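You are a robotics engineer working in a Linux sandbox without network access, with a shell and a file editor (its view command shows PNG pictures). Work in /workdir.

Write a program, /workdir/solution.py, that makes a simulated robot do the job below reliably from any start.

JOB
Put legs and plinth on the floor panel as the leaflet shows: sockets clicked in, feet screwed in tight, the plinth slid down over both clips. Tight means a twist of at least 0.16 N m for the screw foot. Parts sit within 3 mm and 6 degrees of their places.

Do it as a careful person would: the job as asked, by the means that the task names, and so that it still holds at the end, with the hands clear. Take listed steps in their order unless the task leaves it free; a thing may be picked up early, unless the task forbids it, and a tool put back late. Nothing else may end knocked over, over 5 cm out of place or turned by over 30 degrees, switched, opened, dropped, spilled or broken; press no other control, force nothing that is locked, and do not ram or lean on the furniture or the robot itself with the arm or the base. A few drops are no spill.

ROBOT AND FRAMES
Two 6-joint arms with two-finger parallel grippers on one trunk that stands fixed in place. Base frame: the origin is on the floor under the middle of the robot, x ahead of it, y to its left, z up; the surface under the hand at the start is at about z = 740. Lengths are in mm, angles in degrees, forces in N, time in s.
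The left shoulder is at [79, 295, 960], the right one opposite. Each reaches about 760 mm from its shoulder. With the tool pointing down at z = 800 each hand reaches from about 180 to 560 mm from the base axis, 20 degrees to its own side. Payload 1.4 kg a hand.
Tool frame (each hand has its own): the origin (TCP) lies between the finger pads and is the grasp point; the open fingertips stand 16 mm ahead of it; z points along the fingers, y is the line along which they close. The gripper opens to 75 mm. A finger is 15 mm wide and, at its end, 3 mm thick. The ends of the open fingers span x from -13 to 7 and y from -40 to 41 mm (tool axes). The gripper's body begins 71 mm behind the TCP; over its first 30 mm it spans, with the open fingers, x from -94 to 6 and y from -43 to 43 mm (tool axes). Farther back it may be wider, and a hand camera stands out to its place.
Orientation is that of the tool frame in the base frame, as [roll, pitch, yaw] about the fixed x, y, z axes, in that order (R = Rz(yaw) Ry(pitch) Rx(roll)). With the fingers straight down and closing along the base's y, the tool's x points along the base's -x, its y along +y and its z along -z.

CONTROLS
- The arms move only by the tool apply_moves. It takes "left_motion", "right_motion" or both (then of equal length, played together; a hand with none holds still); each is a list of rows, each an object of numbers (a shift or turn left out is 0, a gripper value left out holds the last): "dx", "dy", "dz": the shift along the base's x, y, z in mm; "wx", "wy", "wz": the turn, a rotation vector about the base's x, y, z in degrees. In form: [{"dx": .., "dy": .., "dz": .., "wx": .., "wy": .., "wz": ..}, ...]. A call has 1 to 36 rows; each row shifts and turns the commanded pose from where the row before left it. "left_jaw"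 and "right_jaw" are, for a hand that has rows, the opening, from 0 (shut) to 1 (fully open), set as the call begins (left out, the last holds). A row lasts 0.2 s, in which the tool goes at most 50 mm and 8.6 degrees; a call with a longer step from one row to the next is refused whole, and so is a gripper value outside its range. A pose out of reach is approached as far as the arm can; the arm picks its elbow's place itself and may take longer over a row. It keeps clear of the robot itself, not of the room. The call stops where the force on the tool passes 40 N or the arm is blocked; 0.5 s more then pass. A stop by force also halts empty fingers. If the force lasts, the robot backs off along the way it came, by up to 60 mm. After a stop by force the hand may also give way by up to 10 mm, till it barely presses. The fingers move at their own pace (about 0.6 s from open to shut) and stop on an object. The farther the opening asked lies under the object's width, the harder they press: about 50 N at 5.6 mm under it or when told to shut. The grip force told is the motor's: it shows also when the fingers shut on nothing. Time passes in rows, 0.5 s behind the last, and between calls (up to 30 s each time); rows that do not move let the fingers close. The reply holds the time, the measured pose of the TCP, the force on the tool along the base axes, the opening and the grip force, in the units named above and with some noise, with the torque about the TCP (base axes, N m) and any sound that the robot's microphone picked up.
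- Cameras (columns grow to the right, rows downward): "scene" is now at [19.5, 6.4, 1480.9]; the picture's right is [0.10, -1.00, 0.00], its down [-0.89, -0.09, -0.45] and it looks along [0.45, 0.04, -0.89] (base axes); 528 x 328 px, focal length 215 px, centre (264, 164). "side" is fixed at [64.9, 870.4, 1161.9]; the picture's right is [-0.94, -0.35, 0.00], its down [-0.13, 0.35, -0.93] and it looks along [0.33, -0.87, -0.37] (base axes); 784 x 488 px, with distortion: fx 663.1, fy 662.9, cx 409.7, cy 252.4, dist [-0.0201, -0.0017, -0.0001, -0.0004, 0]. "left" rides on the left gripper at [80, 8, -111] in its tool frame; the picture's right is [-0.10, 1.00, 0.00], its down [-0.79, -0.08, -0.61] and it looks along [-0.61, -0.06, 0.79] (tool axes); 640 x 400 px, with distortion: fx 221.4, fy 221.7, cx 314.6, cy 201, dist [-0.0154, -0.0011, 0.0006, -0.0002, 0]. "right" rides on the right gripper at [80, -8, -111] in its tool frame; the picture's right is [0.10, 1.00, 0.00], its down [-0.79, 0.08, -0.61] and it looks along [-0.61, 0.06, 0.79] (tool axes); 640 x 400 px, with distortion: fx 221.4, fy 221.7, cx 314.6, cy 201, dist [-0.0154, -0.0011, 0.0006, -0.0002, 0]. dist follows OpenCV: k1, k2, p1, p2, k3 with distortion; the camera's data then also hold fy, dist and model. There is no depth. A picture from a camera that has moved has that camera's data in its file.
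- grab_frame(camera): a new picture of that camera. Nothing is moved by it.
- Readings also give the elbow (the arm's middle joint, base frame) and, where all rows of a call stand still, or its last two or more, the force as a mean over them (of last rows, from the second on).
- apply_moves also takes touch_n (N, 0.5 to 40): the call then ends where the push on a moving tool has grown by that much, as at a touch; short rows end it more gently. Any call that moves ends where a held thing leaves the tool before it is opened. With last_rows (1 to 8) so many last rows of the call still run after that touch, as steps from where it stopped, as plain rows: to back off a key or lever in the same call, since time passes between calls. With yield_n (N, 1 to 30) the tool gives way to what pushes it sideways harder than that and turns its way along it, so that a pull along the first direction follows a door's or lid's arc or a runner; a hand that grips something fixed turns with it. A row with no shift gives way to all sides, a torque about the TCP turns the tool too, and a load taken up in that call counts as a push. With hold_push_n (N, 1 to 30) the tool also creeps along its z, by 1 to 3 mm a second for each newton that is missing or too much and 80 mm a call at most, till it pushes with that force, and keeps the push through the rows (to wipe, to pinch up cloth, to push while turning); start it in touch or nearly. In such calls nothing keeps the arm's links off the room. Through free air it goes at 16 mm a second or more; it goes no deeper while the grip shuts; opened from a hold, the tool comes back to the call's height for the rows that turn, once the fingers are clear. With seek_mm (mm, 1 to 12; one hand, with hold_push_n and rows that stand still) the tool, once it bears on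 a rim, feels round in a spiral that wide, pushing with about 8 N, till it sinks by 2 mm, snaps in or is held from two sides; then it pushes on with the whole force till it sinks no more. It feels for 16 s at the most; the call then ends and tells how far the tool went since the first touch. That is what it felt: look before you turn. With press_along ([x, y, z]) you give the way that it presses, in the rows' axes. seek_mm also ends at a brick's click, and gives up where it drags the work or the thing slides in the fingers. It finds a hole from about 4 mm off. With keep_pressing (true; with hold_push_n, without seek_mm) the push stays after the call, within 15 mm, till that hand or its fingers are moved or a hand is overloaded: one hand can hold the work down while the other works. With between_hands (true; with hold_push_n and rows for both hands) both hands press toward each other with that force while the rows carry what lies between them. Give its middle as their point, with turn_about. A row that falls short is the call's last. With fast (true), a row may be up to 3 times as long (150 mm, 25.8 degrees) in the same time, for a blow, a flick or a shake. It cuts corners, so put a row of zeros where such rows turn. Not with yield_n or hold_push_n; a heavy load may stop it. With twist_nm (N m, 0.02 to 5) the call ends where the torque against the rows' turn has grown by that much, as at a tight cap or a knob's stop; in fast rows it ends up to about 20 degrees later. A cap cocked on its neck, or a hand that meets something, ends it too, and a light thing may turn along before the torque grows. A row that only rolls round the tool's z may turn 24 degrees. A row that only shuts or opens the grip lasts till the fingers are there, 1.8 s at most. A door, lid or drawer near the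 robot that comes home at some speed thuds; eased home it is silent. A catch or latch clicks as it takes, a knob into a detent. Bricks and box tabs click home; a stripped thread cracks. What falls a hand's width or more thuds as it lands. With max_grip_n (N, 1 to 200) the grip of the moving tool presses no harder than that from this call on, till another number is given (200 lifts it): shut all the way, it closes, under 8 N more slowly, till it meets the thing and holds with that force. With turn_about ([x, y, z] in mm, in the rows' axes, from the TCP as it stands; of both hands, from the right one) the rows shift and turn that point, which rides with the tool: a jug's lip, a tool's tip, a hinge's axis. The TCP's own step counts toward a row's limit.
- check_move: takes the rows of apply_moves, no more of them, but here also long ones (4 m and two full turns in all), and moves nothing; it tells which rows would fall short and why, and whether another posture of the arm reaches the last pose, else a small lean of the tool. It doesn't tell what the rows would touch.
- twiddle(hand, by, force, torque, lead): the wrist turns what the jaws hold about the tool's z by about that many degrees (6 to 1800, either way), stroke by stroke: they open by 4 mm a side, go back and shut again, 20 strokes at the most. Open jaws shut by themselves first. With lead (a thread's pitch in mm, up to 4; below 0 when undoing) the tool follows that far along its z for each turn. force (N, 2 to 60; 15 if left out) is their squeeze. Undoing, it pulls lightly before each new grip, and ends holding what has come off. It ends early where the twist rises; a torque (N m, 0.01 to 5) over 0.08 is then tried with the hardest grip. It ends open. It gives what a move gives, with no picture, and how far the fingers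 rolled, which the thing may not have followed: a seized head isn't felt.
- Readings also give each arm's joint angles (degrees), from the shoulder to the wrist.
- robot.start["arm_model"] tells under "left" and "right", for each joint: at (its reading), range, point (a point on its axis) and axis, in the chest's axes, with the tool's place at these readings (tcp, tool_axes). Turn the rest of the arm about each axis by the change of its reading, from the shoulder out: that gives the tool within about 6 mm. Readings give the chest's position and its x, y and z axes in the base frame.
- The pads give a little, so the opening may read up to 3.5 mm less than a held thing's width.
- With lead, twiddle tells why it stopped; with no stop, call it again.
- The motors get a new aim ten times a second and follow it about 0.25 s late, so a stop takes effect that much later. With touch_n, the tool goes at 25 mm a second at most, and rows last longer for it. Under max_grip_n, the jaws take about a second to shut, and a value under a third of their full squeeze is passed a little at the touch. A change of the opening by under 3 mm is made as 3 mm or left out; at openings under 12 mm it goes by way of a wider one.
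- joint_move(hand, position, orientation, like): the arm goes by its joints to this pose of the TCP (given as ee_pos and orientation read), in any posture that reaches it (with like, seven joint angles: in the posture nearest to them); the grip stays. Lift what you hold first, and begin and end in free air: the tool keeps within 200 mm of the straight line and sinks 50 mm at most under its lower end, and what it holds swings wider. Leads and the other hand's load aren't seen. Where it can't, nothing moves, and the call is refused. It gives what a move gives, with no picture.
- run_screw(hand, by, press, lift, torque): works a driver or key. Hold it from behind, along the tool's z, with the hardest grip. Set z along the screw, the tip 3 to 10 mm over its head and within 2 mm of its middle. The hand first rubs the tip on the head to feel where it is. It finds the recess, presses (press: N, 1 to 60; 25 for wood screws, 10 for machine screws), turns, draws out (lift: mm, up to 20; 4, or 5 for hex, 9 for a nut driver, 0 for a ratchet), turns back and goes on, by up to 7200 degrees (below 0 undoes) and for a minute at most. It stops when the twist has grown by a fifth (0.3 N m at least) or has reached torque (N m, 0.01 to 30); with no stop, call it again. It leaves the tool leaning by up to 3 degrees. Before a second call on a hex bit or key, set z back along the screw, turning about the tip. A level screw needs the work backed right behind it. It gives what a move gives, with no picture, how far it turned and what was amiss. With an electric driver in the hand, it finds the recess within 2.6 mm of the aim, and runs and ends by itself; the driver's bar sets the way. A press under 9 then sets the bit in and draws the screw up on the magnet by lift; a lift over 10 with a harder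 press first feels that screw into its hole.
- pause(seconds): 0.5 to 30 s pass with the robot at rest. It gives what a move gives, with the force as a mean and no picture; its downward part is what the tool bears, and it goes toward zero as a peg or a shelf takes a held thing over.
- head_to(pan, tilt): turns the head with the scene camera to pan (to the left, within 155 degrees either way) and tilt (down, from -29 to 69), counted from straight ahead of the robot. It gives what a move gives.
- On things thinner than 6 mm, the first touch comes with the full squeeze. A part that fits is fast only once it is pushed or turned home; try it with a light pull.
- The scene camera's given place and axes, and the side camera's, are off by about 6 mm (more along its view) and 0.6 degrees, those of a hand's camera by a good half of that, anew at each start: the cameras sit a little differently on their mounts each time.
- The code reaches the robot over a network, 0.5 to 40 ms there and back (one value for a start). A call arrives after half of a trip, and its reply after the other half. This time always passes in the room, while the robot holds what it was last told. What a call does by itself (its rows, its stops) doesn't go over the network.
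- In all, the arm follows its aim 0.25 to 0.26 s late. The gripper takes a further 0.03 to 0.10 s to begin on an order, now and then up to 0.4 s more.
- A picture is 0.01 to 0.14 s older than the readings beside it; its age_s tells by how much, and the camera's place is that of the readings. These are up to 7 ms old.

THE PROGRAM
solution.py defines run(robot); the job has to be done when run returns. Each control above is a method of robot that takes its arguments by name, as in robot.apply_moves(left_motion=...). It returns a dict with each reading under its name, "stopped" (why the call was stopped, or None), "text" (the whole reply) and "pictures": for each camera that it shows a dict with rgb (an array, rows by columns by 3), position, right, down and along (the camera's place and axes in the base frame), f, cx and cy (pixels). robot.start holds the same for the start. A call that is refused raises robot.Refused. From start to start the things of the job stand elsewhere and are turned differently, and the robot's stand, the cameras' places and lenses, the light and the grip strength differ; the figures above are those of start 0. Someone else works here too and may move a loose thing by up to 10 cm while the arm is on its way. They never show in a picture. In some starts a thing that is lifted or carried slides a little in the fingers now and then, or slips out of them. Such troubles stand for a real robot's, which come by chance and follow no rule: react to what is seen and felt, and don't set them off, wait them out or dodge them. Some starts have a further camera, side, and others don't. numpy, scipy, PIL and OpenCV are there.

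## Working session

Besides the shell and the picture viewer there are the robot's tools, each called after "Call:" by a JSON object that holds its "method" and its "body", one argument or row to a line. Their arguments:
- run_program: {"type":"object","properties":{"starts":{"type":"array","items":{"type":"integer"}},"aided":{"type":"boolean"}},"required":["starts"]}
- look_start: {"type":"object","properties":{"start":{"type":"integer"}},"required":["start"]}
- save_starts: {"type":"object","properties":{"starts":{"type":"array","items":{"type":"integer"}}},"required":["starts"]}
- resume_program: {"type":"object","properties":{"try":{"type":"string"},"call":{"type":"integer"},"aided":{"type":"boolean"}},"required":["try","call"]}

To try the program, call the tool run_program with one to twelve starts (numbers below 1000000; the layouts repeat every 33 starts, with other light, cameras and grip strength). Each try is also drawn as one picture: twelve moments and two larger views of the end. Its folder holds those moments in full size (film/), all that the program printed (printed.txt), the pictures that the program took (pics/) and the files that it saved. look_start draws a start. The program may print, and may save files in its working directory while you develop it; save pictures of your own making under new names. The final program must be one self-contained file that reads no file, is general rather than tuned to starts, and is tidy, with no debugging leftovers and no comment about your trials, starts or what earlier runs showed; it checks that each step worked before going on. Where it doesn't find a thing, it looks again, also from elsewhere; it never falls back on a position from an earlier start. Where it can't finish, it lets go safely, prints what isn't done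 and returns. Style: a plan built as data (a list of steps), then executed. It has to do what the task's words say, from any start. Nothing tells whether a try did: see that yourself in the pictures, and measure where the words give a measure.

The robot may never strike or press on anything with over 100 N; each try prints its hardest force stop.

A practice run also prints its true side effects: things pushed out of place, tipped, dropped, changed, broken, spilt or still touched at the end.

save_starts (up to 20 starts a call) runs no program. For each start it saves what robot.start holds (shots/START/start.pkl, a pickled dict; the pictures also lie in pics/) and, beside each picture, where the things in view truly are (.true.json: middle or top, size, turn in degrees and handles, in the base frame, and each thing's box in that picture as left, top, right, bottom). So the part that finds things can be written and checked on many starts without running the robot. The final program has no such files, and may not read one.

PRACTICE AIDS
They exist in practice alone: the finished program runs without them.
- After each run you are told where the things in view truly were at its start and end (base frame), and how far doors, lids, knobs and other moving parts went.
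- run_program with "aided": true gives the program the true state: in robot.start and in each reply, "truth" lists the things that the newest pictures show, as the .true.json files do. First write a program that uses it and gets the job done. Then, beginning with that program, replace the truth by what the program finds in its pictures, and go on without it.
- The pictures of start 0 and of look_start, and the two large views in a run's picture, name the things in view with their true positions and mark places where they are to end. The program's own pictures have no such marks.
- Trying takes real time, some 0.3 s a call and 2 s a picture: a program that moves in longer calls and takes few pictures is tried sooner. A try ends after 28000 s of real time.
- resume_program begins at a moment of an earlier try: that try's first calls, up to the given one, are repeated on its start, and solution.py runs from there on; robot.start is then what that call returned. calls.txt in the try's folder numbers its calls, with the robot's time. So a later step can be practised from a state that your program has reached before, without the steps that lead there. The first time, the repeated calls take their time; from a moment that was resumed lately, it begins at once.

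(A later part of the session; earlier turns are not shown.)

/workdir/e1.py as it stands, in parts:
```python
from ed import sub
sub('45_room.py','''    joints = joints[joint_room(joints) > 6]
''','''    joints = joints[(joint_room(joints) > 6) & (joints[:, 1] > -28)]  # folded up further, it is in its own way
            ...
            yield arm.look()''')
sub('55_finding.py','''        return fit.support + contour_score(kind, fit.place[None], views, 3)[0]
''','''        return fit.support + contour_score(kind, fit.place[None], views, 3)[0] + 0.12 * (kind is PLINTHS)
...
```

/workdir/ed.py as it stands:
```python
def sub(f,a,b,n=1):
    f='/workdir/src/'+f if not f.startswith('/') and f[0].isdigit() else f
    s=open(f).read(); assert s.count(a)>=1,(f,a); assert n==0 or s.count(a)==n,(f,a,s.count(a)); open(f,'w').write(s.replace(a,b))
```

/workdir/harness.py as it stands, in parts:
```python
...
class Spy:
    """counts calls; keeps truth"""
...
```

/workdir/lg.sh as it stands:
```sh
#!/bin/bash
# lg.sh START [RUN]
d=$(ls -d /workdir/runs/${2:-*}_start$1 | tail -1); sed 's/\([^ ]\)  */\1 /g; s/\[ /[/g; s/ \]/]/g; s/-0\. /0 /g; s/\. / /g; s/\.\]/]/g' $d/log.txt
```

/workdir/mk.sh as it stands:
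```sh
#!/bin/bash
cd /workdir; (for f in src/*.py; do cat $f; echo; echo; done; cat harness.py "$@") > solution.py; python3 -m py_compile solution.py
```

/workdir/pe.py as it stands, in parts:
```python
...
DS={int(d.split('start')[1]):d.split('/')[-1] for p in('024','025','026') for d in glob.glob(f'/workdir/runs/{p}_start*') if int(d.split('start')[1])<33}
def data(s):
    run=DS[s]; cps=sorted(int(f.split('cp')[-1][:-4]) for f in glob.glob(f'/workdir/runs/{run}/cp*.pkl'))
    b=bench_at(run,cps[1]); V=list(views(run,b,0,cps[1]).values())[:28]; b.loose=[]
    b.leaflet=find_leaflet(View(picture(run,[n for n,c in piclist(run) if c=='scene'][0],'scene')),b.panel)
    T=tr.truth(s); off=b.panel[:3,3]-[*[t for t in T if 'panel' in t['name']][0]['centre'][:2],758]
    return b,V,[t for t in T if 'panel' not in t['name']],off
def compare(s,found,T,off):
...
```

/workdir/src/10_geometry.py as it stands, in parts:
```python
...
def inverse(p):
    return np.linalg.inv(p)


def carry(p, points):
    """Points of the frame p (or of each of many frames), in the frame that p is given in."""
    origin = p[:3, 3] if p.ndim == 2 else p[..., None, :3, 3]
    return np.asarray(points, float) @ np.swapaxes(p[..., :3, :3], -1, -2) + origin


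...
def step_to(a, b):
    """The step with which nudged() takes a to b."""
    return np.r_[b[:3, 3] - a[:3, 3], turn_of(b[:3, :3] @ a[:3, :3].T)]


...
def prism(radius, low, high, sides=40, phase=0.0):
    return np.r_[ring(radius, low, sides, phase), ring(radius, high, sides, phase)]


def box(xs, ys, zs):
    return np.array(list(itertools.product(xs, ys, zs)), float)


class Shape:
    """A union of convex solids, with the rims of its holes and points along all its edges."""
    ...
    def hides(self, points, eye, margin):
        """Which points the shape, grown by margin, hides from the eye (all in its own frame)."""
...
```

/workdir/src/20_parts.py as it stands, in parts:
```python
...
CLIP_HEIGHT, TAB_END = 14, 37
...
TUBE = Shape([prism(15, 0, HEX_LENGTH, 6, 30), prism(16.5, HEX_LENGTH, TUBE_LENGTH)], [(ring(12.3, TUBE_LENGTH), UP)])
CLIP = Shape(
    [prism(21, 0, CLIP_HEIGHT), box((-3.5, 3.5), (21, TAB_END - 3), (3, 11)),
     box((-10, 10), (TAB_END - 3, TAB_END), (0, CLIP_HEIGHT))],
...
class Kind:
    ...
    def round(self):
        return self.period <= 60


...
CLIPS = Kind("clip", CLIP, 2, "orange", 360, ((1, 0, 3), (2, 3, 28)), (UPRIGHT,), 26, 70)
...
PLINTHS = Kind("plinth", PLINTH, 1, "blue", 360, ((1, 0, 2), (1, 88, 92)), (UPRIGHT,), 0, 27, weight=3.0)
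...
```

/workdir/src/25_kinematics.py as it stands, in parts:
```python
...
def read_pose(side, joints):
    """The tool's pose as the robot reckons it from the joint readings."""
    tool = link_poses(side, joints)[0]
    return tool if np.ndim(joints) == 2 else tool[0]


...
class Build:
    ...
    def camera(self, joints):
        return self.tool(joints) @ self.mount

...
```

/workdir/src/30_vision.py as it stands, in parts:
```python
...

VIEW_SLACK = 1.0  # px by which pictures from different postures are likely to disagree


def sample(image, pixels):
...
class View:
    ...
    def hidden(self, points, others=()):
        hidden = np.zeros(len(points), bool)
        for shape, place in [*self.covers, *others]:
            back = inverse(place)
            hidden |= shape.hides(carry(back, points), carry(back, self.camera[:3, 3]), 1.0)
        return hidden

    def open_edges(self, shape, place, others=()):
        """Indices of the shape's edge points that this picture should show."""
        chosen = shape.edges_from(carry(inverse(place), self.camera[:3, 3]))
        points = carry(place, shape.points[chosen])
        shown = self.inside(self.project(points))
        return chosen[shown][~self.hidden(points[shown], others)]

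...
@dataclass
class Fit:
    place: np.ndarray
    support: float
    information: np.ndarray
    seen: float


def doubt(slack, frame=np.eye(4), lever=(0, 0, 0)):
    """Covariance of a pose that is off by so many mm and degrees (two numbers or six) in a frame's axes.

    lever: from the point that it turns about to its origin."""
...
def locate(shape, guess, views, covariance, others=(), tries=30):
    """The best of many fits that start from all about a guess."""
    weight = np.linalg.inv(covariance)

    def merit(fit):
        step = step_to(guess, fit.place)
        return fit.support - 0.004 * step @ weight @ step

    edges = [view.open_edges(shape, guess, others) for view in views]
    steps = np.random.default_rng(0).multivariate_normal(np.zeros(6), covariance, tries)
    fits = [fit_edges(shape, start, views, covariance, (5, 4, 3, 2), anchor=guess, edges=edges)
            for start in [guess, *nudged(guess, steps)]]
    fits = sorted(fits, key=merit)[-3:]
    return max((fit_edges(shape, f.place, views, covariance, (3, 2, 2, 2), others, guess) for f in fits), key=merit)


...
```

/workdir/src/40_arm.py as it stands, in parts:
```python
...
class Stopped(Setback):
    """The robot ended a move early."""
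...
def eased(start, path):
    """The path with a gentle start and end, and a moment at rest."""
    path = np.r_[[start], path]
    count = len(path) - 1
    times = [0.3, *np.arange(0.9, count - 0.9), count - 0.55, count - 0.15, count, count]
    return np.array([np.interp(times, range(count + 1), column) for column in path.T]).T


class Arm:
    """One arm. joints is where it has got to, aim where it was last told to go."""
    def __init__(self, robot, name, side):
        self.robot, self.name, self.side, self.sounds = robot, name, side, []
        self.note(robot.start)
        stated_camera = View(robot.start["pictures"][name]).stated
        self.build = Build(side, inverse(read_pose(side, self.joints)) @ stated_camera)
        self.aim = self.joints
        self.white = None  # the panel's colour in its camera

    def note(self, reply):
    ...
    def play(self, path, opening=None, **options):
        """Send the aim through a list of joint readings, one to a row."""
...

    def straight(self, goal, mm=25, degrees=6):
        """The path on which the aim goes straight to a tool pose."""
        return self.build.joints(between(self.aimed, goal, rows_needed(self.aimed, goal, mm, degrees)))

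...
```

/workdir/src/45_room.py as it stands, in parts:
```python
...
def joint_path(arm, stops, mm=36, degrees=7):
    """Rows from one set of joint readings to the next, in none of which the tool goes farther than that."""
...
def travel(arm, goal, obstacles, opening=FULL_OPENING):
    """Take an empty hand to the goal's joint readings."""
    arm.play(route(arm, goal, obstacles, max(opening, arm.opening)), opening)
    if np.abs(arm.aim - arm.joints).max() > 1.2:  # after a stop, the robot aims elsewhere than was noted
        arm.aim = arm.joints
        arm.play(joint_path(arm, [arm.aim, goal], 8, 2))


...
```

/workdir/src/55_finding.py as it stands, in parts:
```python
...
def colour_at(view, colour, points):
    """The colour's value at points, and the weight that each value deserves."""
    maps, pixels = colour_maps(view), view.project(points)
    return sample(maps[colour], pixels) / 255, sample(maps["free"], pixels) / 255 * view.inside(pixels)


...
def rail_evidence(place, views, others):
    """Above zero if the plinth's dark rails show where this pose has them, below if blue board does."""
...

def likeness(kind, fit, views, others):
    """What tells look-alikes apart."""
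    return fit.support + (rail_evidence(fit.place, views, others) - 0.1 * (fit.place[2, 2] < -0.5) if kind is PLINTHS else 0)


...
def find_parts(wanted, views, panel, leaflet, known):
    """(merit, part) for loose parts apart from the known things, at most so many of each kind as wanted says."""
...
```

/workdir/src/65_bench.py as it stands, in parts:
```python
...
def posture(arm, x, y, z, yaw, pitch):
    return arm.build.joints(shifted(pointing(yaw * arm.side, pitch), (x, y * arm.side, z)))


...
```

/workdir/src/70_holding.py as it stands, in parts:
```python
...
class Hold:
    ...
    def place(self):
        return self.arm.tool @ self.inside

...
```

```bash
cd /workdir; for s in 2 4 5 8 13; do echo "#### $s"; ./lg.sh $s | awk '/== put in clip 1/,/== put in the plinth/' | grep -v "stir\|plan_move" | cut -c1-190 | head -40; done
```

```text
#### 2
== put in clip 1 #410 t=824.6 real=1064
put_in( clip 1 ) #410
 choose_part #410 clip<[487.7 -308.5 749.5] y-90 t1> Move(9.9 right w42 at goal [5 -30 18] <[487.7 105.1 784] y-91 t0> last)
 confirm #413 True clip<[489.9 -306.9 748.1] y-90 t1> 0.51/167[2 2 -1 0 -1 -4] 0.52/166[2 1 -1 0 -1 2] 0.54/165[2 2 -1 0 -1 0] 0.57/156[2 2 -2 0 -1 -2] TRUE d[-2 3 -1] y90 t0
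 take #417 o40.4 e[1 0.3 0.7 0.3 -0.3 0.2] tool [5 -30 20]
 lift_off #419 0.64/138[2 2 0 0 -1 -1] TRUE d[0 3 -1] y89 t0
 sight #421 0.58/138[0 0 0 0 1 0] P0.57/300[-3 2 -1 0 0 0] e[2.4 -0.1 92.6 0 0.4 0] F[-1.7 -1.6 0.3]
 sight #423 0.57/138[0 0 0 0 0 0] P0.63/259[0 2 0 0 0 0] e[-1 -2.2 73 -0.5 0 0.1] F[2.1 0.4 0.1]
 sight #427 0.66/107[0 0 0 0 0 0] P0.64/268[0 -1 0 0 0 0] e[-3.1 -1.5 58.2 -0.8 1.1 -0.2] F[-0.4 -1.2 -1.1]
 work_down #433 True e[3.2 2.6 -0.8 0.7 -1 -0.3] F[-0.2 -0.9 1.7] (35s)
 sight #434 0.60/34[0 0 0 0 1 1] P0.60/228[0 0 -1 0 0 0] e[0.7 0.4 -0.6 0.1 -0.2 0] F[-0.2 -0.9 1.7]
 sits #439 True clip 1 P0.61/297[1 1 -2 0 0 0] 0.67/47[1 0 -1 -1 0 0] TRUE d[-5 3 -2] y88 t1
== put in clip 2 #439 t=876.0 real=1145
put_in( clip 2 ) #439
 choose_part #439 clip<[623.8 -198.1 740] y169 t2> Move(12.2 right w42 at goal [18 -26 67] <[480.1 -102 784] y-91 t0> last)
 confirm #441 True clip<[625.6 -198.3 738.6] y170 t0> 0.51/166[2 0 -1 0 -2 -4] 0.49/167[2 0 -1 0 -2 -1] 0.49/168[2 0 -1 0 -1 5] 0.57/173[1 0 -1 0 -1 5] TRUE d[-3 1 -1] y-11 t0
 take #446 o41.0 e[1.1 -0.5 0.4 -0.2 -0.3 -0.1] tool [-8 -29 -29] (9s)
 lift_off #448 0.56/117[4 -2 0 -1 -1 2] TRUE d[-2 1 -1] y-1 t1
 sight #450 0.57/117[-1 -1 0 -1 1 0] P0.51/665[0 1 1 0 0 0] P0.51/665[0 1 1 0 0 0] e[1.5 -1.7 85.9 -1.2 0.6 0.1] F[1.3 -0.5 0.4]
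 sight #452 0.59/118[0 0 0 0 0 0] P0.53/628[0 0 0 0 0 0] P0.53/628[0 0 0 0 0 0] e[0.7 0.6 76.2 -0.3 0 0.1] F[1.4 0.1 -0.2]
 sight #457 0.62/118[0 0 0 0 0 0] P0.51/619[0 0 1 0 0 0] P0.51/619[0 0 1 0 0 0] e[-2.4 -2.7 57.7 -0.5 0.8 -0.1] F[2.8 1.5 -0.4]
 work_down #464 True e[2.7 1.7 -1.4 0.3 -1.2 0.2] F[-0.4 0.2 0.4] (45s)
 sight #465 0.64/65[0 -1 0 -1 0 0] P0.47/537[1 -2 0 0 0 0] P0.47/537[1 -2 0 0 0 0] e[0.6 0.6 -1.5 -0.5 -0.7 0.1] F[-0.4 0.2 0.4]
 sits #470 True clip 2 P0.50/745[0 1 0 0 0 0] P0.50/745[0 1 0 0 0 0] 0.50/81[1 1 -1 0 0 4] TRUE d[-5 1 0] y93 t0
== put in the plinth #470 t=933.3 real=1263
#### 4
== put in clip 1 #426 t=795.6 real=1222
put_in( clip 1 ) #426
 choose_part #426 clip<[553.9 -332.9 748.5] y122 t1> Move(11.4 right w42 at goal [21 -30 68] <[476.3 109.5 784] y-90 t0> last)
 confirm #428 True clip<[554.9 -336 747.9] y123 t1> 0.47/159[1 -3 -1 0 -1 -1] 0.47/161[1 -3 -1 0 -1 5] 0.47/160[1 -3 -1 0 -1 5] 0.54/159[1 -4 -1 0 -1 1] TRUE d[-8 2 -1] y-58 t0
 take #434 o40.5 e[0 -1.6 2.3 -0.4 -0.4 -0.1] tool [-24 -30 -74] (8s)
 lift_off #436 0.63/115[2 -6 0 1 0 3] TRUE d[-7 3 0] y-53 t0
 sight #438 0.53/115[0 0 0 0 0 0] P0.53/373[-4 2 -2 0 0 0] P0.53/372[-4 2 -2 0 0 0] e[5.3 -2.4 92 0.5 -0.2 -0.4] F[0.7 -0.4 -0.2]
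 sight #440 0.53/115[0 0 0 0 0 0] P0.55/351[0 0 0 0 0 0] P0.55/348[0 0 0 0 0 0] e[1.4 1.2 76.5 0.8 -0.2 0.1] F[0.6 0.2 0.6]
 sight #446 0.78/78[0 0 0 0 0 0] P0.53/393[0 0 -1 0 0 0] P0.53/393[0 0 0 0 0 0] e[-1.5 -1.9 45.3 -0.5 0.5 0.3] F[0.3 0 -1.5]
 work_down #456 True e[-1.4 1 -5.6 -0.2 0.1 0.1] F[0.5 1.8 7.5] (102s)
 sight #457 0.76/72[0 -1 0 -1 0 0] P0.32/279[-3 1 -5 0 0 1] P0.46/297[-3 -5 -2 -1 1 1] e[0.7 1.6 -2.1 -0.6 -0.6 -0.8] F[0.5 1.8 7.5]
 sits #462 True clip 1 P0.56/380[3 3 -2 0 0 -1] 0.48/84[0 1 -1 0 1 -1] TRUE d[-13 5 -2] y90 t0
== put in clip 2 #462 t=877.0 real=1391
put_in( clip 2 ) #462
 choose_part #462 clip<[502.8 -218.3 747.2] y66 t1> Move(8.2 right w42 at goal [-2 -5 -50] <[473.5 -100.6 784] y-90 t0> last)
 confirm #464 True clip<[500.9 -217.1 747.3] y66 t1> 0.51/160[-2 1 0 0 -1 0] 0.53/157[-2 1 0 0 0 -1] 0.53/155[-2 1 0 0 -1 -6] 0.56/156[-2 1 0 0 0 -3] TRUE d[-11 6 -2] y-114 t0
 take #468 o40.0 e[-1.6 -0.7 -0.9 -0.4 0.1 -0.2] tool [5 -4 106]
 lift_off #470 0.52/131[-1 1 1 -3 0 -2] TRUE d[-11 6 -1] y-116 t0
 sight #472 0.56/131[1 -1 -1 -1 -1 0] P0.67/276[3 1 0 0 0 0] e[-1.2 0.2 88.8 -1.1 -1.5 0.3] F[0.8 -0.6 0.4]
 sight #474 0.56/131[0 0 0 0 0 0] P0.70/255[1 -1 0 0 0 0] e[0.8 2.5 79.9 -0.1 -0.3 0.2] F[-1.2 0.3 0.2]
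 sight #477 0.63/131[0 0 0 0 0 0] P0.69/256[0 0 -1 0 0 0] e[0.3 0.1 64.5 0.6 0.5 0] F[0 -0.1 1.8]
 work_down #484 True e[-2.2 -0.1 -4.5 1 0.5 -0.2] F[0 -1.1 10.1] (73s)
 sight #485 0.67/57[0 0 0 -1 -1 0] P0.54/272[-3 1 -4 0 0 0] P0.44/269[-2 1 -1 0 0 0] e[0.4 -1.5 -3.2 -0.4 -0.1 -0.6] F[0 -1.1 10.1]
 sits #490 True clip 2 P0.74/305[0 0 0 0 0 0] 0.54/74[0 1 1 0 -1 -1] TRUE d[-13 7 1] y89 t0
== put in the plinth #490 t=934.3 real=1503
#### 5
== put in clip 1 #588 t=1207.5 real=1503
put_in( clip 1 ) #588
 choose_part #588 clip<[605.7 -309.6 750.9] y-120 t19> Move(10.4 right w42 at goal [14 -51 29] <[503.1 116.6 784] y-89 t0> last)
 confirm #590 True clip<[606.7 -309.1 751.4] y-119 t17> 0.50/145[1 0 1 1 -2 7] 0.50/144[1 0 1 0 -2 3] 0.53/150[1 1 1 -1 -2 -2] 0.56/138[1 1 0 -1 -2 -2] TRUE d[3 3 0] y60 t18
 take #594 o40.9 e[0.8 -0.3 -1.4 -0.2 -0.4 0.1] tool [0 -35 -0]
 lift_off #596 0.96/47[1 0 1 0 0 0] TRUE d[3 3 1] y60 t18
 sight #598 0.76/105[1 1 0 1 0 0] P0.60/190[-1 2 0 0 0 0] e[3 1 93.9 0.7 -0.6 0.1] F[0.7 0.4 -0.3]
 sight #600 0.76/41[0 0 0 -1 0 0] P0.63/220[-1 1 0 0 0 0] e[3.2 0.7 83.2 0 -0.6 0.4] F[0.8 0.1 0.2]
 sight #605 0.82/67[0 0 0 0 -1 0] P0.58/258[-5 -5 -1 0 0 1] e[-1.3 -3.1 44.1 -1.8 2.1 -0.9] F[1.4 0 -0.8]
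 work_down #609 True e[1.9 2.5 0.8 0.6 -0.4 0] F[0.8 1.3 1.1] (16s)
 sight #610 0.84/38[0 0 0 0 0 0] P0.63/227[0 -2 0 0 0 0] e[0.9 0.8 0.2 0.5 -0.7 -0.2] F[0.8 1.3 1.1]
 sits #615 True clip 1 P0.62/178[1 3 -1 0 0 0] 0.69/93[-1 -1 0 -1 0 -1] TRUE d[1 5 -1] y92 t0
== put in clip 2 #615 t=1254.3 real=1564
put_in( clip 2 ) #615
 choose_part #615 clip<[618.5 -226.7 746.6] y-13 t22> Move(13.0 right w42 at goal [-18 -41 -45] <[504.5 -92.2 784] y-87 t0> last)
 confirm #617 True clip<[619.6 -225.3 746.4] y-14 t19> 0.49/146[1 1 0 -1 -3 -1] 0.52/139[1 1 0 0 -3 0] 0.55/129[1 1 0 0 -3 0] 0.59/129[1 1 0 -2 -3 -4] TRUE d[3 3 -1] y166 t19
 take #622 o40.0 e[1.3 0.1 0.6 0 -0.4 -0.1] tool [14 -25 23]
 lift_off #624 0.72/107[0 0 1 0 0 0] TRUE d[3 4 1] y167 t18
 sight #626 0.80/106[0 0 0 -1 0 0] P0.65/255[0 -4 0 0 0 0] e[1.3 3.6 91.9 -1.2 -0.1 0.3] F[0.1 0.6 0.6]
 sight #628 0.79/105[0 0 0 0 0 0] P0.67/252[1 -2 0 0 0 0] e[-0.2 2.6 76.7 -0.7 -0.2 0.3] F[0.9 1.2 0]
 sight #631 0.70/105[0 0 0 0 0 0] P0.63/242[0 0 -1 0 0 0] e[-4.9 -0.6 61.6 1.1 1.5 0.5] F[0.5 0.8 0.3]
 sight #633 0.79/106[0 0 0 0 0 0] P0.67/273[-6 -3 0 0 0 -1] e[3.2 4.9 88 2.1 2 1.8] F[0 0 0.3]
 sight #635 0.79/105[0 0 0 0 0 0] P0.68/249[0 0 0 0 0 0] e[-0.3 -1 76.8 0.2 0.5 0.4] F[1 0.9 -0.1]
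 sight #640 0.80/105[0 0 0 0 0 0] P0.63/226[0 1 -1 0 0 0] e[2.4 -0.5 67.2 0 -1.9 0.3] F[-0.6 -0.2 2.6]
 work_down #646 True e[-0.7 -1 1 -0.5 -0.4 -0.1] F[-3.4 -2.4 4.6] (30s)
 sight #647 0.84/27[0 0 0 0 0 0] P0.65/232[1 -1 -1 0 0 0] e[0.2 0 0.1 -0.4 -0.3 -0.1] F[-3.4 -2.4 4.6]
 sits #652 True clip 2 P0.69/225[0 1 -1 0 0 0] 0.73/102[-1 1 1 0 -1 -1] TRUE d[2 2 -1] y90 t0
== put in the plinth #652 t=1312.1 real=1650
#### 8
== put in clip 1 #313 t=608.6 real=933
put_in( clip 1 ) #313
 choose_part #313 clip<[497.5 -106.4 746] y-48 t0> Move(8.8 left w42 at goal [-21 -30 -68] <[422.3 213 784] y-90 t0> last)
 confirm #315 True clip<[498 -106.6 746.8] y-49 t0> 0.60/153[1 0 1 0 0 -2] 0.63/145[1 0 1 0 0 2] 0.63/144[1 0 1 0 0 0] 0.63/153[1 0 1 0 0 -2] TRUE d[0 4 -2] y132 t0
 take #321 o42.3 e[7.6 6.4 1.9 1 -0.9 0.7] tool [-7 -35 -27] (9s)
 lift_off #323 0.22/134[-1 0 5 -1 14 8] 0.49/172[-12 3 10 -6 20 16] TRUE d[-5 10 1] y103 t21
 sight #325 0.57/157[0 1 4 6 -1 -1] P0.69/560[0 0 2 0 0 0] e[3.6 1.5 97.4 5.5 -1.2 -0.8] F[1.1 0 0.1]
 sight #327 0.25/89[0 0 1 1 -1 0] 0.48/152[0 -1 -1 1 -2 -2] P0.68/525[0 0 1 0 0 0] e[1.7 -2.3 82.1 0.5 -1.7 -2.3] F[-1.1 -0.5 -0.4]
 sight #331 0.50/164[0 0 -2 0 4 2] P0.65/514[0 0 1 0 0 0] e[-0.8 1.6 63.6 -0.2 4.1 2.8] F[0.4 -0.3 1.9]
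 work_down #338 False e[-1 -0.3 35.2 -2.4 0.4 0.5] F[-4 3.7 22.4] (69s)
 sight #339 0.52/103[0 0 -1 0 0 0] P0.64/529[-1 1 -3 1 1 0] e[0.7 -0.1 38.5 -3.2 0 0.7] F[-4 3.7 22.4]
 sits #344 True clip 1 P0.69/529[1 -1 1 0 0 0] 0.91/1[0 0 -1 0 0 0] TRUE d[-1 7 1] y53 t0
== put in clip 2 #344 t=670.0 real=1057
put_in( clip 2 ) #344
 choose_part #344 clip<[488.3 -207.7 746.9] y-27 t0> Move(6.3 right w42 at goal [-3 -10 -30] <[421.3 2.3 784] y-90 t0> last)
 confirm #347 True clip<[488.1 -207.9 745.9] y-28 t0> 0.56/167[0 0 -1 0 0 -1] 0.57/158[0 0 -1 0 0 1] 0.58/157[0 0 -1 0 0 0] 0.63/149[0 0 -1 0 0 6] TRUE d[-1 4 -3] y153 t0
 take #351 o40.9 e[-0.4 0.4 0.6 -0.1 0.1 -0.2] tool [2 -9 32] (7s)
 lift_off #353 0.54/153[1 2 0 1 -1 0] TRUE d[-1 5 -2] y152 t1
 sight #355 0.62/154[0 0 0 0 0 0] P0.65/346[-1 0 0 0 0 0] e[0 0.4 91.7 0.7 0.1 0] F[-0.8 -1 -0.9]
 sight #357 0.60/154[0 0 0 0 1 0] P0.67/311[1 0 0 0 0 0] e[-0.4 -0.7 77.9 0.6 0.9 -0] F[0.4 1.2 0.1]
 sight #361 0.61/151[0 0 0 0 1 0] P0.68/295[0 1 0 0 0 0] e[0.5 -1 66.1 -0.1 0.3 -0.1] F[0.7 0.6 1.2]
 work_down #368 True e[0.6 0.8 -2.5 0 -0.4 -0.3] F[-1.9 -1.4 1.9] (69s)
 sight #369 0.75/27[0 0 0 0 0 0] P0.61/268[1 -1 -2 0 0 0] e[0.3 0 -0.5 0.2 0.1 -0.4] F[-1.9 -1.4 1.9]
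 sits #374 True clip 2 P0.66/376[-1 1 0 0 0 0] 0.47/39[0 0 0 0 0 0] TRUE d[-3 4 0] y90 t0
== put in the plinth #374 t=729.7 real=1172
#### 13
== put in clip 1 #431 t=924.1 real=1160
put_in( clip 1 ) #431
 choose_part #431 clip<[487.2 -166.9 749] y-89 t1> Move(6.6 right w42 at goal [14 -22 63] <[321.1 149.9 784] y-6 t0> last)
 confirm #433 True clip<[489.2 -168.8 747] y-90 t1> 0.53/167[2 -2 -2 -1 -1 0] 0.55/161[2 -2 -2 -1 -1 -2] 0.56/155[2 -2 -2 -1 -1 0] 0.60/150[2 -2 -2 -1 -1 4] TRUE d[-3 6 -2] y90 t0
 take #438 o40.2 e[0.9 -0.2 0.7 -0.3 0.2 -0.1] tool [-4 -25 -20] (8s)
 lift_off #440 0.59/142[2 1 0 -1 -1 1] TRUE d[-1 6 -1] y91 t0
 sight #442 0.51/140[-1 -1 1 -2 0 0] P0.51/544[1 -2 0 0 0 0] P0.51/544[1 -1 0 0 0 0] e[1.3 -1.7 93.9 -0.9 0.2 -0.2] F[0.8 0.3 -0.1]
 sight #444 0.53/140[0 0 0 0 0 0] P0.54/511[0 -1 1 0 0 0] P0.54/511[0 -1 1 0 0 0] e[0.3 -0.4 77 0.5 0.1 0.2] F[0.6 0.2 -0.6]
 sight #449 0.60/139[0 0 0 0 0 0] P0.52/498[-2 1 -1 0 0 0] P0.52/498[-2 1 -1 0 0 0] e[0.8 -0.7 68.9 0.3 -0.1 -0.5] F[-1.5 -3.2 3.4]
 sight #451 0.51/140[0 0 0 0 0 0] P0.52/525[1 1 0 0 0 0] P0.53/524[1 1 1 0 0 0] e[0.8 -2.3 82.4 -0.5 -0.2 -1] F[0.2 -0.9 -0.6]
 sight #453 0.51/141[0 0 0 0 0 0] P0.52/514[0 0 0 0 0 0] P0.52/514[0 0 0 0 0 0] e[1.1 0 78.7 0.1 -0.4 -0.6] F[-2.1 -3.4 0.6]
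 sight #457 0.59/141[0 0 0 0 0 0] P0.54/497[-1 0 0 0 0 0] P0.54/497[-1 0 0 0 0 0] e[-0.9 -0.2 61.8 -0.6 0.3 0.3] F[0.2 -0.2 0.3]
 work_down #461 True e[0.4 0.9 -1.1 0 -0.2 0.3] F[0.2 0.4 2.7] (28s)
 sight #462 0.73/25[0 0 0 0 0 0] P0.53/476[0 1 0 0 0 0] P0.53/476[0 1 0 0 0 0] e[-0.4 0.2 -0.9 0 0 -0] F[0.2 0.4 2.7]
 sits #467 False clip 1 P0.52/517[3 -2 0 0 0 0] P0.52/517[3 -2 0 0 0 0] 0.34/79[-2 -4 -6 1 -1 0] TRUE d[-5 7 -0] y176 t1
SETBACK clip 1 doesn't sit as it should
== find the panel and the parts #467 t=984.8 real=1271
free_hands( ) #467
sits #482 True tube 4 P0.72/1185[0 1 0 0 0 0] 0.50/286[-2 1 -1 0 1 0] TRUE d[-5 7 -0] y54 t0
sits #482 True tube 3 0.63/308[0 0 1 0 0 0] TRUE d[-5 7 -0] y-125 t0
sits #482 True tube 2 0.48/244[-1 0 -1 0 1 -1] TRUE d[-5 7 -0] y-128 t0
sits #482 True tube 1 0.60/371[-1 -1 0 0 0 0] TRUE d[-5 7 -0] y-66 t1
confirm #507 True foot<[312.1 -166.2 749.6] y175 t2> 0.62/383[0 -1 0 0 0 0] TRUE d[-5 7 -0] y-90 t0
confirm #507 True foot<[399 -166.4 749.7] y157 t1> 0.63/388[-1 -2 0 -1 0 0] TRUE d[-6 7 -0] y-90 t0
confirm #507 True foot<[320.7 -280.4 748.9] y85 t5> 0.64/259[-1 0 0 1 1 0] TRUE d[-6 7 -0] y30 t3
confirm #507 True foot<[422.8 -285.9 747.8] y71 t3> 0.69/255[0 0 -1 2 0 0] TRUE d[-5 7 -1] y2 t2
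confirm #507 True plinth<[405.7 -342.4 748.1] y-180 t0> 0.53/1110[0 0 0 0 0 0] 0.51/1019[0 0 0 0 0 0] 0.49/1090[0 0 0 0 0 0] 0.52/1013[0 0 0 0 0 0] TRUE d[-4 7 -1] y0 t0
confirm #507 True clip<[577.9 -249.4 742.3] y59 t12> 0.44/395[-2 -1 1 2 1 1] 0.42/390[0 -1 0 1 2 -3] 0.41/410[0 -1 0 1 2 0] 0.47/407[-1 -1 1 4 2 0] TRUE d[-4 6 -1] y-121 t12
confirm #507 True clip<[322.6 145.9 782.9] y-4 t1> 0.60/344[-3 0 -1 0 0 2] 0.59/341[-3 -1 4 1 0 2] TRUE d[-5 6 -1] y176 t1
survey #507 panel <[418.6 58 758] y-6 t0> missing []
      foot<[312.1 -166.2 749.6] y175 t2>
      foot<[399 -166.4 749.7] y157 t1>
      foot<[320.7 -280.4 748.9] y85 t5>
      foot<[422.8 -285.9 747.8] y71 t3>
      plinth<[405.7 -342.4 748.1] y-180 t0>
      clip<[577.9 -249.4 742.3] y59 t12>
      clip<[322.6 145.9 782.9] y-4 t1> (71s)
== put in clip 1 #507 t=1068.5 real=1341
put_in( clip 1 ) #507
 choose_part #507 clip<[322.6 145.9 782.9] y-4 t1> Move(5.7 left w42 at goal [-2 -5 -56] <[322.4 148.4 784] y-6 t0> last)
```

```bash
cd /workdir; awk '$1>=313 && $1<=324' runs/030_start8/trace.txt | cut -c1-200; ls runs/030_start8/pics | head -8; cat pe.py | head -50; cat tr.py
```

```text
314 613.4 l 14 {'left_jaw': 0.83} [475.9, -105.0, 837.0] F [-0.6, 0.2, 0.5] T [0.02, -0.01, -0.03] o 62.3  
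316 616.3 l 6  [491.3, -113.4, 814.5] F [3.5, -3.4, 0.0] T [0.01, 0.04, 0.0] o 62.3  
317 618.4 l 8  [489.9, -113.7, 780.8] F [0.1, 1.1, 0.6] T [0.0, 0.01, 0.0] o 62.3  
318 619.1 l 1  [492.1, -114.2, 776.9] F [-0.7, 0.3, 0.0] T [0.01, 0.04, -0.02] o 62.6  
319 619.8 l 1  [493.5, -114.1, 776.3] F [0.2, 1.0, 1.1] T [0.01, -0.05, 0.0] o 62.6  
320 620.5 l 1  [492.8, -111.9, 773.8] F [0.4, 0.5, 0.3] T [0.03, -0.03, 0.03] o 62.6  
321 622.0 l 1 {'max_grip_n': 200, 'left_jaw': 0.0} [498.6, -106.6, 774.4] F [-0.1, 1.3, 2.3] T [0.03, -0.02, 0.04] o 42.3  
322 624.1 l 8  [497.8, -106.1, 809.9] F [0.3, -1.2, -1.6] T [0.0, 0.0, 0.02] o 42.3  
324 631.2 l 20  [427.7, 204.5, 892.4] F [1.1, 0.0, 0.1] T [-0.02, 0.01, 0.03] o 42.3  
000_left.json
000_left.png
000_right.json
000_right.png
000_scene.json
000_scene.png
000_side.json
000_side.png
import os; os.environ['OMP_NUM_THREADS']='1'; os.environ['OPENBLAS_NUM_THREADS']='1'
from dbg import *
import tr,multiprocessing as mp
cv2.setNumThreads(1)
DS={int(d.split('start')[1]):d.split('/')[-1] for p in('024','025','026') for d in glob.glob(f'/workdir/runs/{p}_start*') if int(d.split('start')[1])<33}
def data(s):
    run=DS[s]; cps=sorted(int(f.split('cp')[-1][:-4]) for f in glob.glob(f'/workdir/runs/{run}/cp*.pkl'))
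    b=bench_at(run,cps[1]); V=list(views(run,b,0,cps[1]).values())[:28]; b.loose=[]
    b.leaflet=find_leaflet(View(picture(run,[n for n,c in piclist(run) if c=='scene'][0],'scene')),b.panel)
    T=tr.truth(s); off=b.panel[:3,3]-[*[t for t in T if 'panel' in t['name']][0]['centre'][:2],758]
    return b,V,[t for t in T if 'panel' not in t['name']],off
def compare(s,found,T,off):
    out=[];used=set()
    for merit,fit in found:
        kind=fit.kind
        m=carry(fit.place,kind.middle)-off; c=[(np.linalg.norm(m-t['centre']),k) for k,t in enumerate(T) if t['name'].endswith(kind.name)]
        d,k=min(c); t=T[k]; tl=tilt_of(fit.place); dy=wrapped(heading(fit.place[:,0])-t['yaw']-180*(kind in(CLIPS,PLINTHS)),360 if kind in(CLIPS,PLINTHS) else 180) if not kind.round and t['tilt']<50 else 0
        if d<25: used.add(k)
        bad=d>7.5 or abs(tl-t['tilt'])>7 or abs(dy)>9
        out.append((bad,f"{'FALSE' if d>=25 else 'BAD' if bad else 'ok'} {kind.name} {m.round()} d{(m-t['centre']).round()} tilt {tl:.0f}/{t['tilt']} dy{dy:.0f} m{merit:.2f}",merit))
    out+=[(True,f"MISSED {t['name']} {t['centre']} t{t['tilt']}",9) for k,t in enumerate(T) if k not in used]
    return out
def one(s):
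    t=time.time(); b,V,T,off=data(s)
    found=find_parts(b.missing(),V,b.panel,b.leaflet,[]); o=compare(s,found,T,off)
    pickle.dump([(f.kind.name,f.place,m) for m,f in found],open(f'v/found{s}.pkl','wb'))
    return f'{s} ({time.time()-t:.0f}s) weak {np.array(sorted(m for bad,_,m in o if not bad and m<.97))}'+''.join('\n   '+x for bad,x,_ in o if bad)
if __name__=='__main__':
    for r in mp.Pool(2).imap(one,[int(a) for a in sys.argv[1:]] or sorted(DS)): print(r,flush=True)
import json,pickle
def truth(s):
    th={}
    for c in ['scene','left','right','side']:
        try: t=json.load(open(f'/workdir/shots/{s}/pics/000_{c}.true.json'))['things']
        except: continue
        for x in t: th[(x['name'],tuple(x['centre']))]=x
    return [th[k] for k in sorted(th)]
def start(s): return pickle.load(open(f'/workdir/shots/{s}/start.pkl','rb'))
```

```bash
cd /workdir; cat > ov_jm.py <<'EOF'
def run(robot):
    spy = Spy(robot); SPY.append(spy)
    arm = Arm(spy, "right", -1)
    def jm(goal):
        p = read_pose(arm.side, goal)
        r = spy.joint_move(hand=arm.name, position=p[:3, 3].tolist(), orientation=Rotation.from_matrix(p[:3, :3]).as_euler("xyz", True).tolist(), like=np.insert(goal, 2, 0).tolist())
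        arm.note(r); arm.aim = goal
        return r
    def show(t): print(t, spy.t, (arm.joints - arm.aim).round(2), step_to(read_pose(-1, arm.aim), read_pose(-1, arm.joints)).round(1))
    A = posture(arm, 450, 200, 900, 10, 20); B = posture(arm, 300, 350, 930, -10, 0)
    def tour():
        for g in (B, A, B, A):
            arm.play(eased(arm.aim, joint_path(arm, [arm.aim, g]))); show('  rel')
    tour()
    r = jm(A); show('jm same'); print(r['text'][:600])
    tour()
    # put an offset in, as a stop would
    spy.apply_moves(right_motion=[dict(dx=6, dy=-5, dz=7, wz=2)])
    tour()
    r = jm(A); show('jm fix')
    tour()
    r = jm(B); show('jm far')
    tour()
EOF
./mk.sh ov_jm.py
```

```text
(no output)
```

Call:
{"method": "run_program", "body": {
  "starts": [0],
  "aided": true
}}

```text
start 0: the program ran to its end; ended at 57 s after 24 calls; force stops 0; side effects: none; picture: runs/031_start0/film.png
truly, at the start (base frame, mm): floor panel middle [418.0, -4.0, 749.0], turned -92.0 degrees; leg tube middle [217.0, 418.0, 794.0], turned -140.0 degrees; plinth clip middle [512.0, -229.0, 756.0], turned 141.0 degrees; leg tube middle [324.0, 222.0, 795.0], turned -90.0 degrees; plinth clip middle [523.0, -325.0, 753.0], turned 41.0 degrees; leg tube middle [396.0, 222.0, 795.0], turned -90.0 degrees; leg tube middle [553.0, 254.0, 785.0], turned 9.0 degrees; short plinth middle [360.0, -403.0, 799.0], turned 0.0 degrees; leg socket middle [346.0, 405.0, 767.0], turned -156.0 degrees; leg socket middle [482.0, 408.0, 767.0], turned -50.0 degrees; leg socket middle [295.0, 308.0, 768.0], turned -90.0 degrees; leg socket middle [404.0, 303.0, 768.0], turned 12.0 degrees; screw foot middle [268.0, -223.0, 771.0], turned -90.0 degrees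; screw foot middle [313.0, -313.0, 770.0], turned -83.0 degrees; screw foot middle [355.0, -223.0, 771.0], turned -90.0 degrees; screw foot middle [414.0, -304.0, 770.0], turned -173.0 degrees
truly, at the end (base frame, mm): floor panel middle [418.0, -4.0, 749.0], turned -92.0 degrees; leg tube middle [217.0, 418.0, 794.0], turned -140.0 degrees; plinth clip middle [512.0, -229.0, 756.0], turned 141.0 degrees; leg tube middle [324.0, 222.0, 795.0], turned -90.0 degrees; plinth clip middle [523.0, -325.0, 753.0], turned 41.0 degrees; leg tube middle [396.0, 222.0, 795.0], turned -90.0 degrees; leg tube middle [553.0, 254.0, 785.0], turned 9.0 degrees; short plinth middle [360.0, -403.0, 799.0], turned 0.0 degrees; leg socket middle [346.0, 405.0, 767.0], turned -156.0 degrees; leg socket middle [482.0, 408.0, 767.0], turned -50.0 degrees; leg socket middle [295.0, 308.0, 768.0], turned -90.0 degrees; leg socket middle [404.0, 303.0, 768.0], turned 12.0 degrees; screw foot middle [268.0, -223.0, 771.0], turned -90.0 degrees; screw foot middle [313.0, -313.0, 770.0], turned -83.0 degrees; screw foot middle [355.0, -223.0, 771.0], turned -90.0 degrees; screw foot middle [414.0, -304.0, 770.0], turned -173.0 degrees
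  rel 3.0 [ 0.3  0.3 -0.2 -0.1  0.2  0.2] [ 1.5  0.4 -0.2 -0.2 -0.   0.1]
  rel 5.7 [-0.1 -0.2  0.3  0.1 -0.3 -0.4] [-1.9 -1.1 -0.6  0.   0.3  0.4]
  rel 8.5 [ 0.  -0.   0.1 -0.1  0.   0.1] [-0.3  0.1 -0.5 -0.   0.  -0.1]
  rel 11.2 [-0.1 -0.2  0.3 -0.2 -0.3 -0.3] [-0.6 -0.1 -0.   0.2 -0.   0.3]
jm same 12.0 [-0.2 -0.2  0.2 -0.2 -0.4 -0.2] [-0.3 -0.2  0.4  0.3 -0.   0.2]
time: 12.0
left_ee_pos: [323.8, 223.2, 994.4]
left_orientation: [180.0, -0.7, -179.9]
left_force: [0.3, 0.5, -0.2]
left_torque: [0.0, -0.02, -0.02]
left_opening: 75.1
left_gripper_force: 0.1
left_joint angles: [13.9, 10.5, 0.0, 90.0, 80.2, 89.8, 14.0]
left_elbow: [126.0, 284.0, 1220.0]
right_ee_pos: [455.5, -199.0, 908.2]
right_orientation: [179.0, 21.5, 169.8]
right_force: [-0.4, 0.4, 0.0]
right_torque: [0.0, -0.02, 0.0]
right_opening: 75.1
right_gripper_force: 0.2
right_joint angles: [15.2, 21.7, 0.0, 95.0, 43.2, 98.2, 23.7]
right_elbow: [173.9, -269.1, 1204.9]
chest position: [-0.1, -0.1, 9
  rel 14.7 [ 0.2  0.5 -0.4 -0.1  0.1  0.4] [ 2.1  0.3 -0.3 -0.1 -0.  -0.2]
  rel 17.5 [-0.2 -0.  -0.   0.3 -0.3 -0.4] [-0.9 -1.5  0.1  0.   0.3  0.3]
  rel 20.2 [-0.   0.   0.2 -0.2  0.   0.2] [-0.3  0.  -1.1 -0.   0.  -0.2]
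  rel 23.0 [-0.2 -0.1  0.3 -0.3 -0.2 -0.1] [ 0.1 -0.8 -0.3  0.1 -0.1  0. ]
  rel 26.5 [-0.8  1.3 -2.8  1.4 -0.5 -2.5] [ 7.1 -5.4  5.6  0.4 -0.1  1.7]
  rel 29.2 [-1.2 -0.1 -1.4  1.1 -1.3 -3. ] [ 3.3 -6.2  6.7  0.2  0.1  2. ]
  rel 32.0 [-0.8  1.6 -3.3  1.9 -0.6 -2.3] [ 7.8 -4.8  6.9  0.6  0.   1.5]
  rel 34.7 [-1.3  0.2 -1.8  1.1 -1.4 -3. ] [ 4.9 -6.6  6.4  0.3  0.1  2. ]
jm fix 35.5 [-0.   0.2 -0.1  0.2  0.1 -0.1] [-0.5 -0.6 -0.8 -0.2  0.3  0.1]
  rel 38.2 [ 0.2  0.3 -0.1 -0.3  0.1  0.1] [ 1.6  0.5 -1.  -0.1 -0.1  0.1]
  rel 41.0 [-0.1 -0.2  0.   0.6 -0.2 -0.2] [-2.2 -1.   1.   0.   0.4  0.2]
  rel 43.7 [ 0.1 -0.2  0.5 -0.5  0.2  0.4] [-0.6  0.4 -1.4 -0.2 -0.1 -0.3]
  rel 46.5 [-0.1 -0.2  0.4 -0.  -0.1 -0.2] [-1.9 -0.8 -0.7 -0.   0.2  0.2]
jm far 47.5 [ 0.3  0.3 -0.2 -0.1  0.5  0.2] [ 1.4 -0.1 -0.4 -0.4  0.   0.1]
  rel 49.0 [ 0.2  0.2 -0.1 -0.1  0.6  0.2] [ 0.5 -0.6 -0.5 -0.6  0.1 -0. ]
  rel 51.8 [-0.3 -0.2  0.   0.4 -0.4 -0.4] [-1.2 -1.6  1.1  0.2  0.3  0.2]
  rel 54.5 [ 0.1  0.2 -0.1 -0.2  0.2  0.4] [ 1.3  0.1 -0.2 -0.2 -0.1 -0.3]
  rel 57.3 [-0.2  0.2 -0.1  0.1 -0.3 -0.4] [ 0.3 -0.8 -0.5  0.1  0.2  0.3]
```

```bash
cd /workdir; cat > fix1.py <<'EOF'
from ed import sub
# 1. absolute resync after a stop
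sub('40_arm.py', '''        self.aim = self.joints
        self.white = None''', '''        self.aim, self.astray = self.joints, False  # astray: since a stop, the aim is only roughly known
        self.white = None''')
sub('40_arm.py', '''                    self.aim = self.joints
                    raise Stopped(''', '''                    self.aim, self.astray = self.joints, True
                    raise Stopped(''')
sub('40_arm.py', '''    def straight(self, goal, mm=25, degrees=6):''', '''    def renew_aim(self):
        """In free air, give the robot the aim as a pose, not as a step."""
        tool = read_pose(self.side, self.aim)
        angles = Rotation.from_matrix(tool[:3, :3]).as_euler("xyz", True)
        with contextlib.suppress(self.robot.Refused):
            self.note(self.robot.joint_move(hand=self.name, position=tool[:3, 3].tolist(), orientation=angles.tolist(),
                                            like=np.insert(self.aim, 2, 0).tolist()))
            self.astray = bool(self.reply["stopped"])

    def straight(self, goal, mm=25, degrees=6):''')
sub('45_room.py', '''    if np.abs(arm.aim - arm.joints).max() > 1.2:  # after a stop, the robot aims elsewhere than was noted
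        arm.aim = arm.joints
        arm.play(joint_path(arm, [arm.aim, goal], 8, 2))
''', '''    if arm.astray:
        arm.renew_aim()
''')
# seen-aware merit
sub('30_vision.py', '''    weight = np.linalg.inv(covariance)

    def merit(fit):
        step = step_to(guess, fit.place)
        return fit.support - 0.004 * step @ weight @ step

    edges = [view.open_edges(shape, guess, others) for view in views]
''', '''    weight = np.linalg.inv(covariance)
    edges = [view.open_edges(shape, guess, others) for view in views]
''')
sub('30_vision.py', '''    fits = sorted(fits, key=merit)[-3:]
''', '''    usual = max(fits[0].seen, 30)

    def merit(fit):
        step = step_to(guess, fit.place)
        return fit.evidence(usual) - 0.004 * step @ weight @ step

    fits = sorted(fits, key=merit)[-3:]
''')
sub('30_vision.py', '''    information: np.ndarray
    seen: float
''', '''    information: np.ndarray
    seen: float

    def evidence(self, usual):
        """The support, where edges that are hidden, of the usual amount, count as chance matches."""
        return CHANCE_SUPPORT + (self.support - CHANCE_SUPPORT) * min(self.seen / usual, 1.3)
''')
sub('30_vision.py', '''are likely to disagree
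''', '''are likely to disagree
CHANCE_SUPPORT = 0.25
''')
sub('30_vision.py', '''class Fit:
    place''', '''class Fit:
    """support: the share of the edges in view that are matched; seen: how many these are."""

    place''')
sub('55_finding.py', '''def likeness(kind, fit, views, others):
    """What tells look-alikes apart."""
    return fit.support + (rail_evidence(fit.place, views, others) - 0.1 * (fit.place[2, 2] < -0.5) if kind is PLINTHS else 0)
''', '''def tab_evidence(place, views, others):
    """Above zero if a clip's tab shows where this pose has it, below if something else does."""
    tab = np.r_[box((-8, -4, 0, 4, 8), (TAB_END - 1.5,), (3, 7, 11)), box((-1.5, 1.5), (25, 28, 31), (7,))]
    total = 0.0
    for view in views:
        points = carry(place, tab)
        value, free = colour_at(view, "orange", points)
        eye = carry(inverse(place), view.camera[:3, 3])
        apart = ~CLIP_RING.hides(2 * tab - eye, eye, 1.5) & ~view.hidden(points, others)
        total += (free * apart) @ (value - 0.4)
    return total / len(tab) / math.sqrt(len(views))


def likeness(kind, fit, views, others):
    """What tells look-alikes apart."""
    if kind is PLINTHS:
        return fit.support + rail_evidence(fit.place, views, others) - 0.1 * (fit.place[2, 2] < -0.5)
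    return fit.support + (0.5 * tab_evidence(fit.place, views, others) if kind is CLIPS else 0)
''')
sub('20_parts.py', '''CLIP = Shape(
    [prism(21, 0, CLIP_HEIGHT), box(''', '''CLIP_RING = Shape([prism(21, 0, CLIP_HEIGHT)])
CLIP = Shape(
    [*CLIP_RING.solids, box(''')
EOF
python3 fix1.py; cat > ce.py <<'EOF'
# clip yaw evaluation on the survey datasets
from pe import *
def one(s):
    b,V,T,off=data(s); t=time.time()
    found=find_parts({CLIPS:2},V,b.panel,b.leaflet,[]); o=compare(s,found,[x for x in T if 'clip' in x['name']],off)
    return f'{s} ({time.time()-t:.0f}s) '+' | '.join(x.split(' d[')[0][:4]+' '+x.split('] ')[-1] for bad,x,_ in o)
if __name__=='__main__':
    for r in mp.Pool(2).imap(one,[int(a) for a in sys.argv[1:]] or sorted(DS)): print(r,flush=True)
EOF
python3 ce.py
```

```text
0 (2s) ok c tilt 21/21 dy-0 m1.27 | ok c tilt 14/14 dy-0 m1.10
1 (2s) ok c tilt 1/0 dy0 m1.33 | ok c tilt 1/0 dy-0 m1.18
2 (2s) ok c tilt 1/0 dy-0 m1.15 | ok c tilt 1/0 dy0 m1.10
3 (2s) ok c tilt 0/0 dy1 m1.30 | ok c tilt 15/14 dy0 m1.16
4 (2s) ok c tilt 2/0 dy1 m1.01 | ok c tilt 3/0 dy-6 m0.83
5 (2s) ok c tilt 21/19 dy-2 m1.24 | ok c tilt 19/18 dy1 m1.14
6 (2s) ok c tilt 6/0 dy-0 m1.09 | ok c tilt 0/0 dy-1 m1.04
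7 (2s) ok c tilt 1/0 dy-0 m1.18 | ok c tilt 1/0 dy-0 m1.16
8 (2s) ok c tilt 1/0 dy-1 m1.22 | ok c tilt 1/0 dy0 m1.19
9 (2s) ok c tilt 6/0 dy-1 m0.99 | BAD  tilt 36/17 dy-51 m0.93
10 (2s) ok c tilt 2/0 dy0 m1.07 | ok c tilt 1/0 dy1 m1.05
11 (2s) ok c tilt 2/0 dy1 m1.17 | ok c tilt 3/0 dy-1 m0.90
12 (2s) ok c tilt 13/13 dy-0 m1.34 | ok c tilt 1/0 dy0 m1.16
13 (2s) ok c tilt 1/0 dy1 m1.04 | ok c tilt 15/12 dy1 m0.94
14 (2s) ok c tilt 0/0 dy-1 m1.26 | ok c tilt 0/0 dy-0 m1.24
15 (2s) ok c tilt 1/0 dy0 m1.36 | ok c tilt 0/0 dy-1 m1.10
16 (2s) ok c tilt 0/0 dy0 m1.20 | ok c tilt 1/0 dy1 m0.99
17 (2s) ok c tilt 1/0 dy0 m1.01 | BAD  tilt 4/0 dy-12 m0.89
19 (2s) ok c tilt 1/0 dy-0 m1.14 | ok c tilt 0/0 dy0 m1.10
20 (2s) ok c tilt 3/0 dy-0 m1.04 | ok c tilt 1/0 dy-1 m1.00
23 (2s) ok c tilt 0/0 dy-1 m1.08 | ok c tilt 3/0 dy0 m0.98
24 (2s) ok c tilt 1/0 dy1 m1.25 | ok c tilt 1/0 dy0 m1.09
28 (2s) ok c tilt 1/0 dy-1 m1.18 | ok c tilt 0/0 dy1 m1.14
29 (2s) ok c tilt 0/0 dy0 m1.43 | ok c tilt 14/14 dy-0 m1.32
30 (2s) ok c tilt 1/0 dy1 m1.12 | ok c tilt 13/11 dy0 m1.09
32 (2s) ok c tilt 0/0 dy-0 m1.29 | ok c tilt 0/0 dy0 m1.23
```

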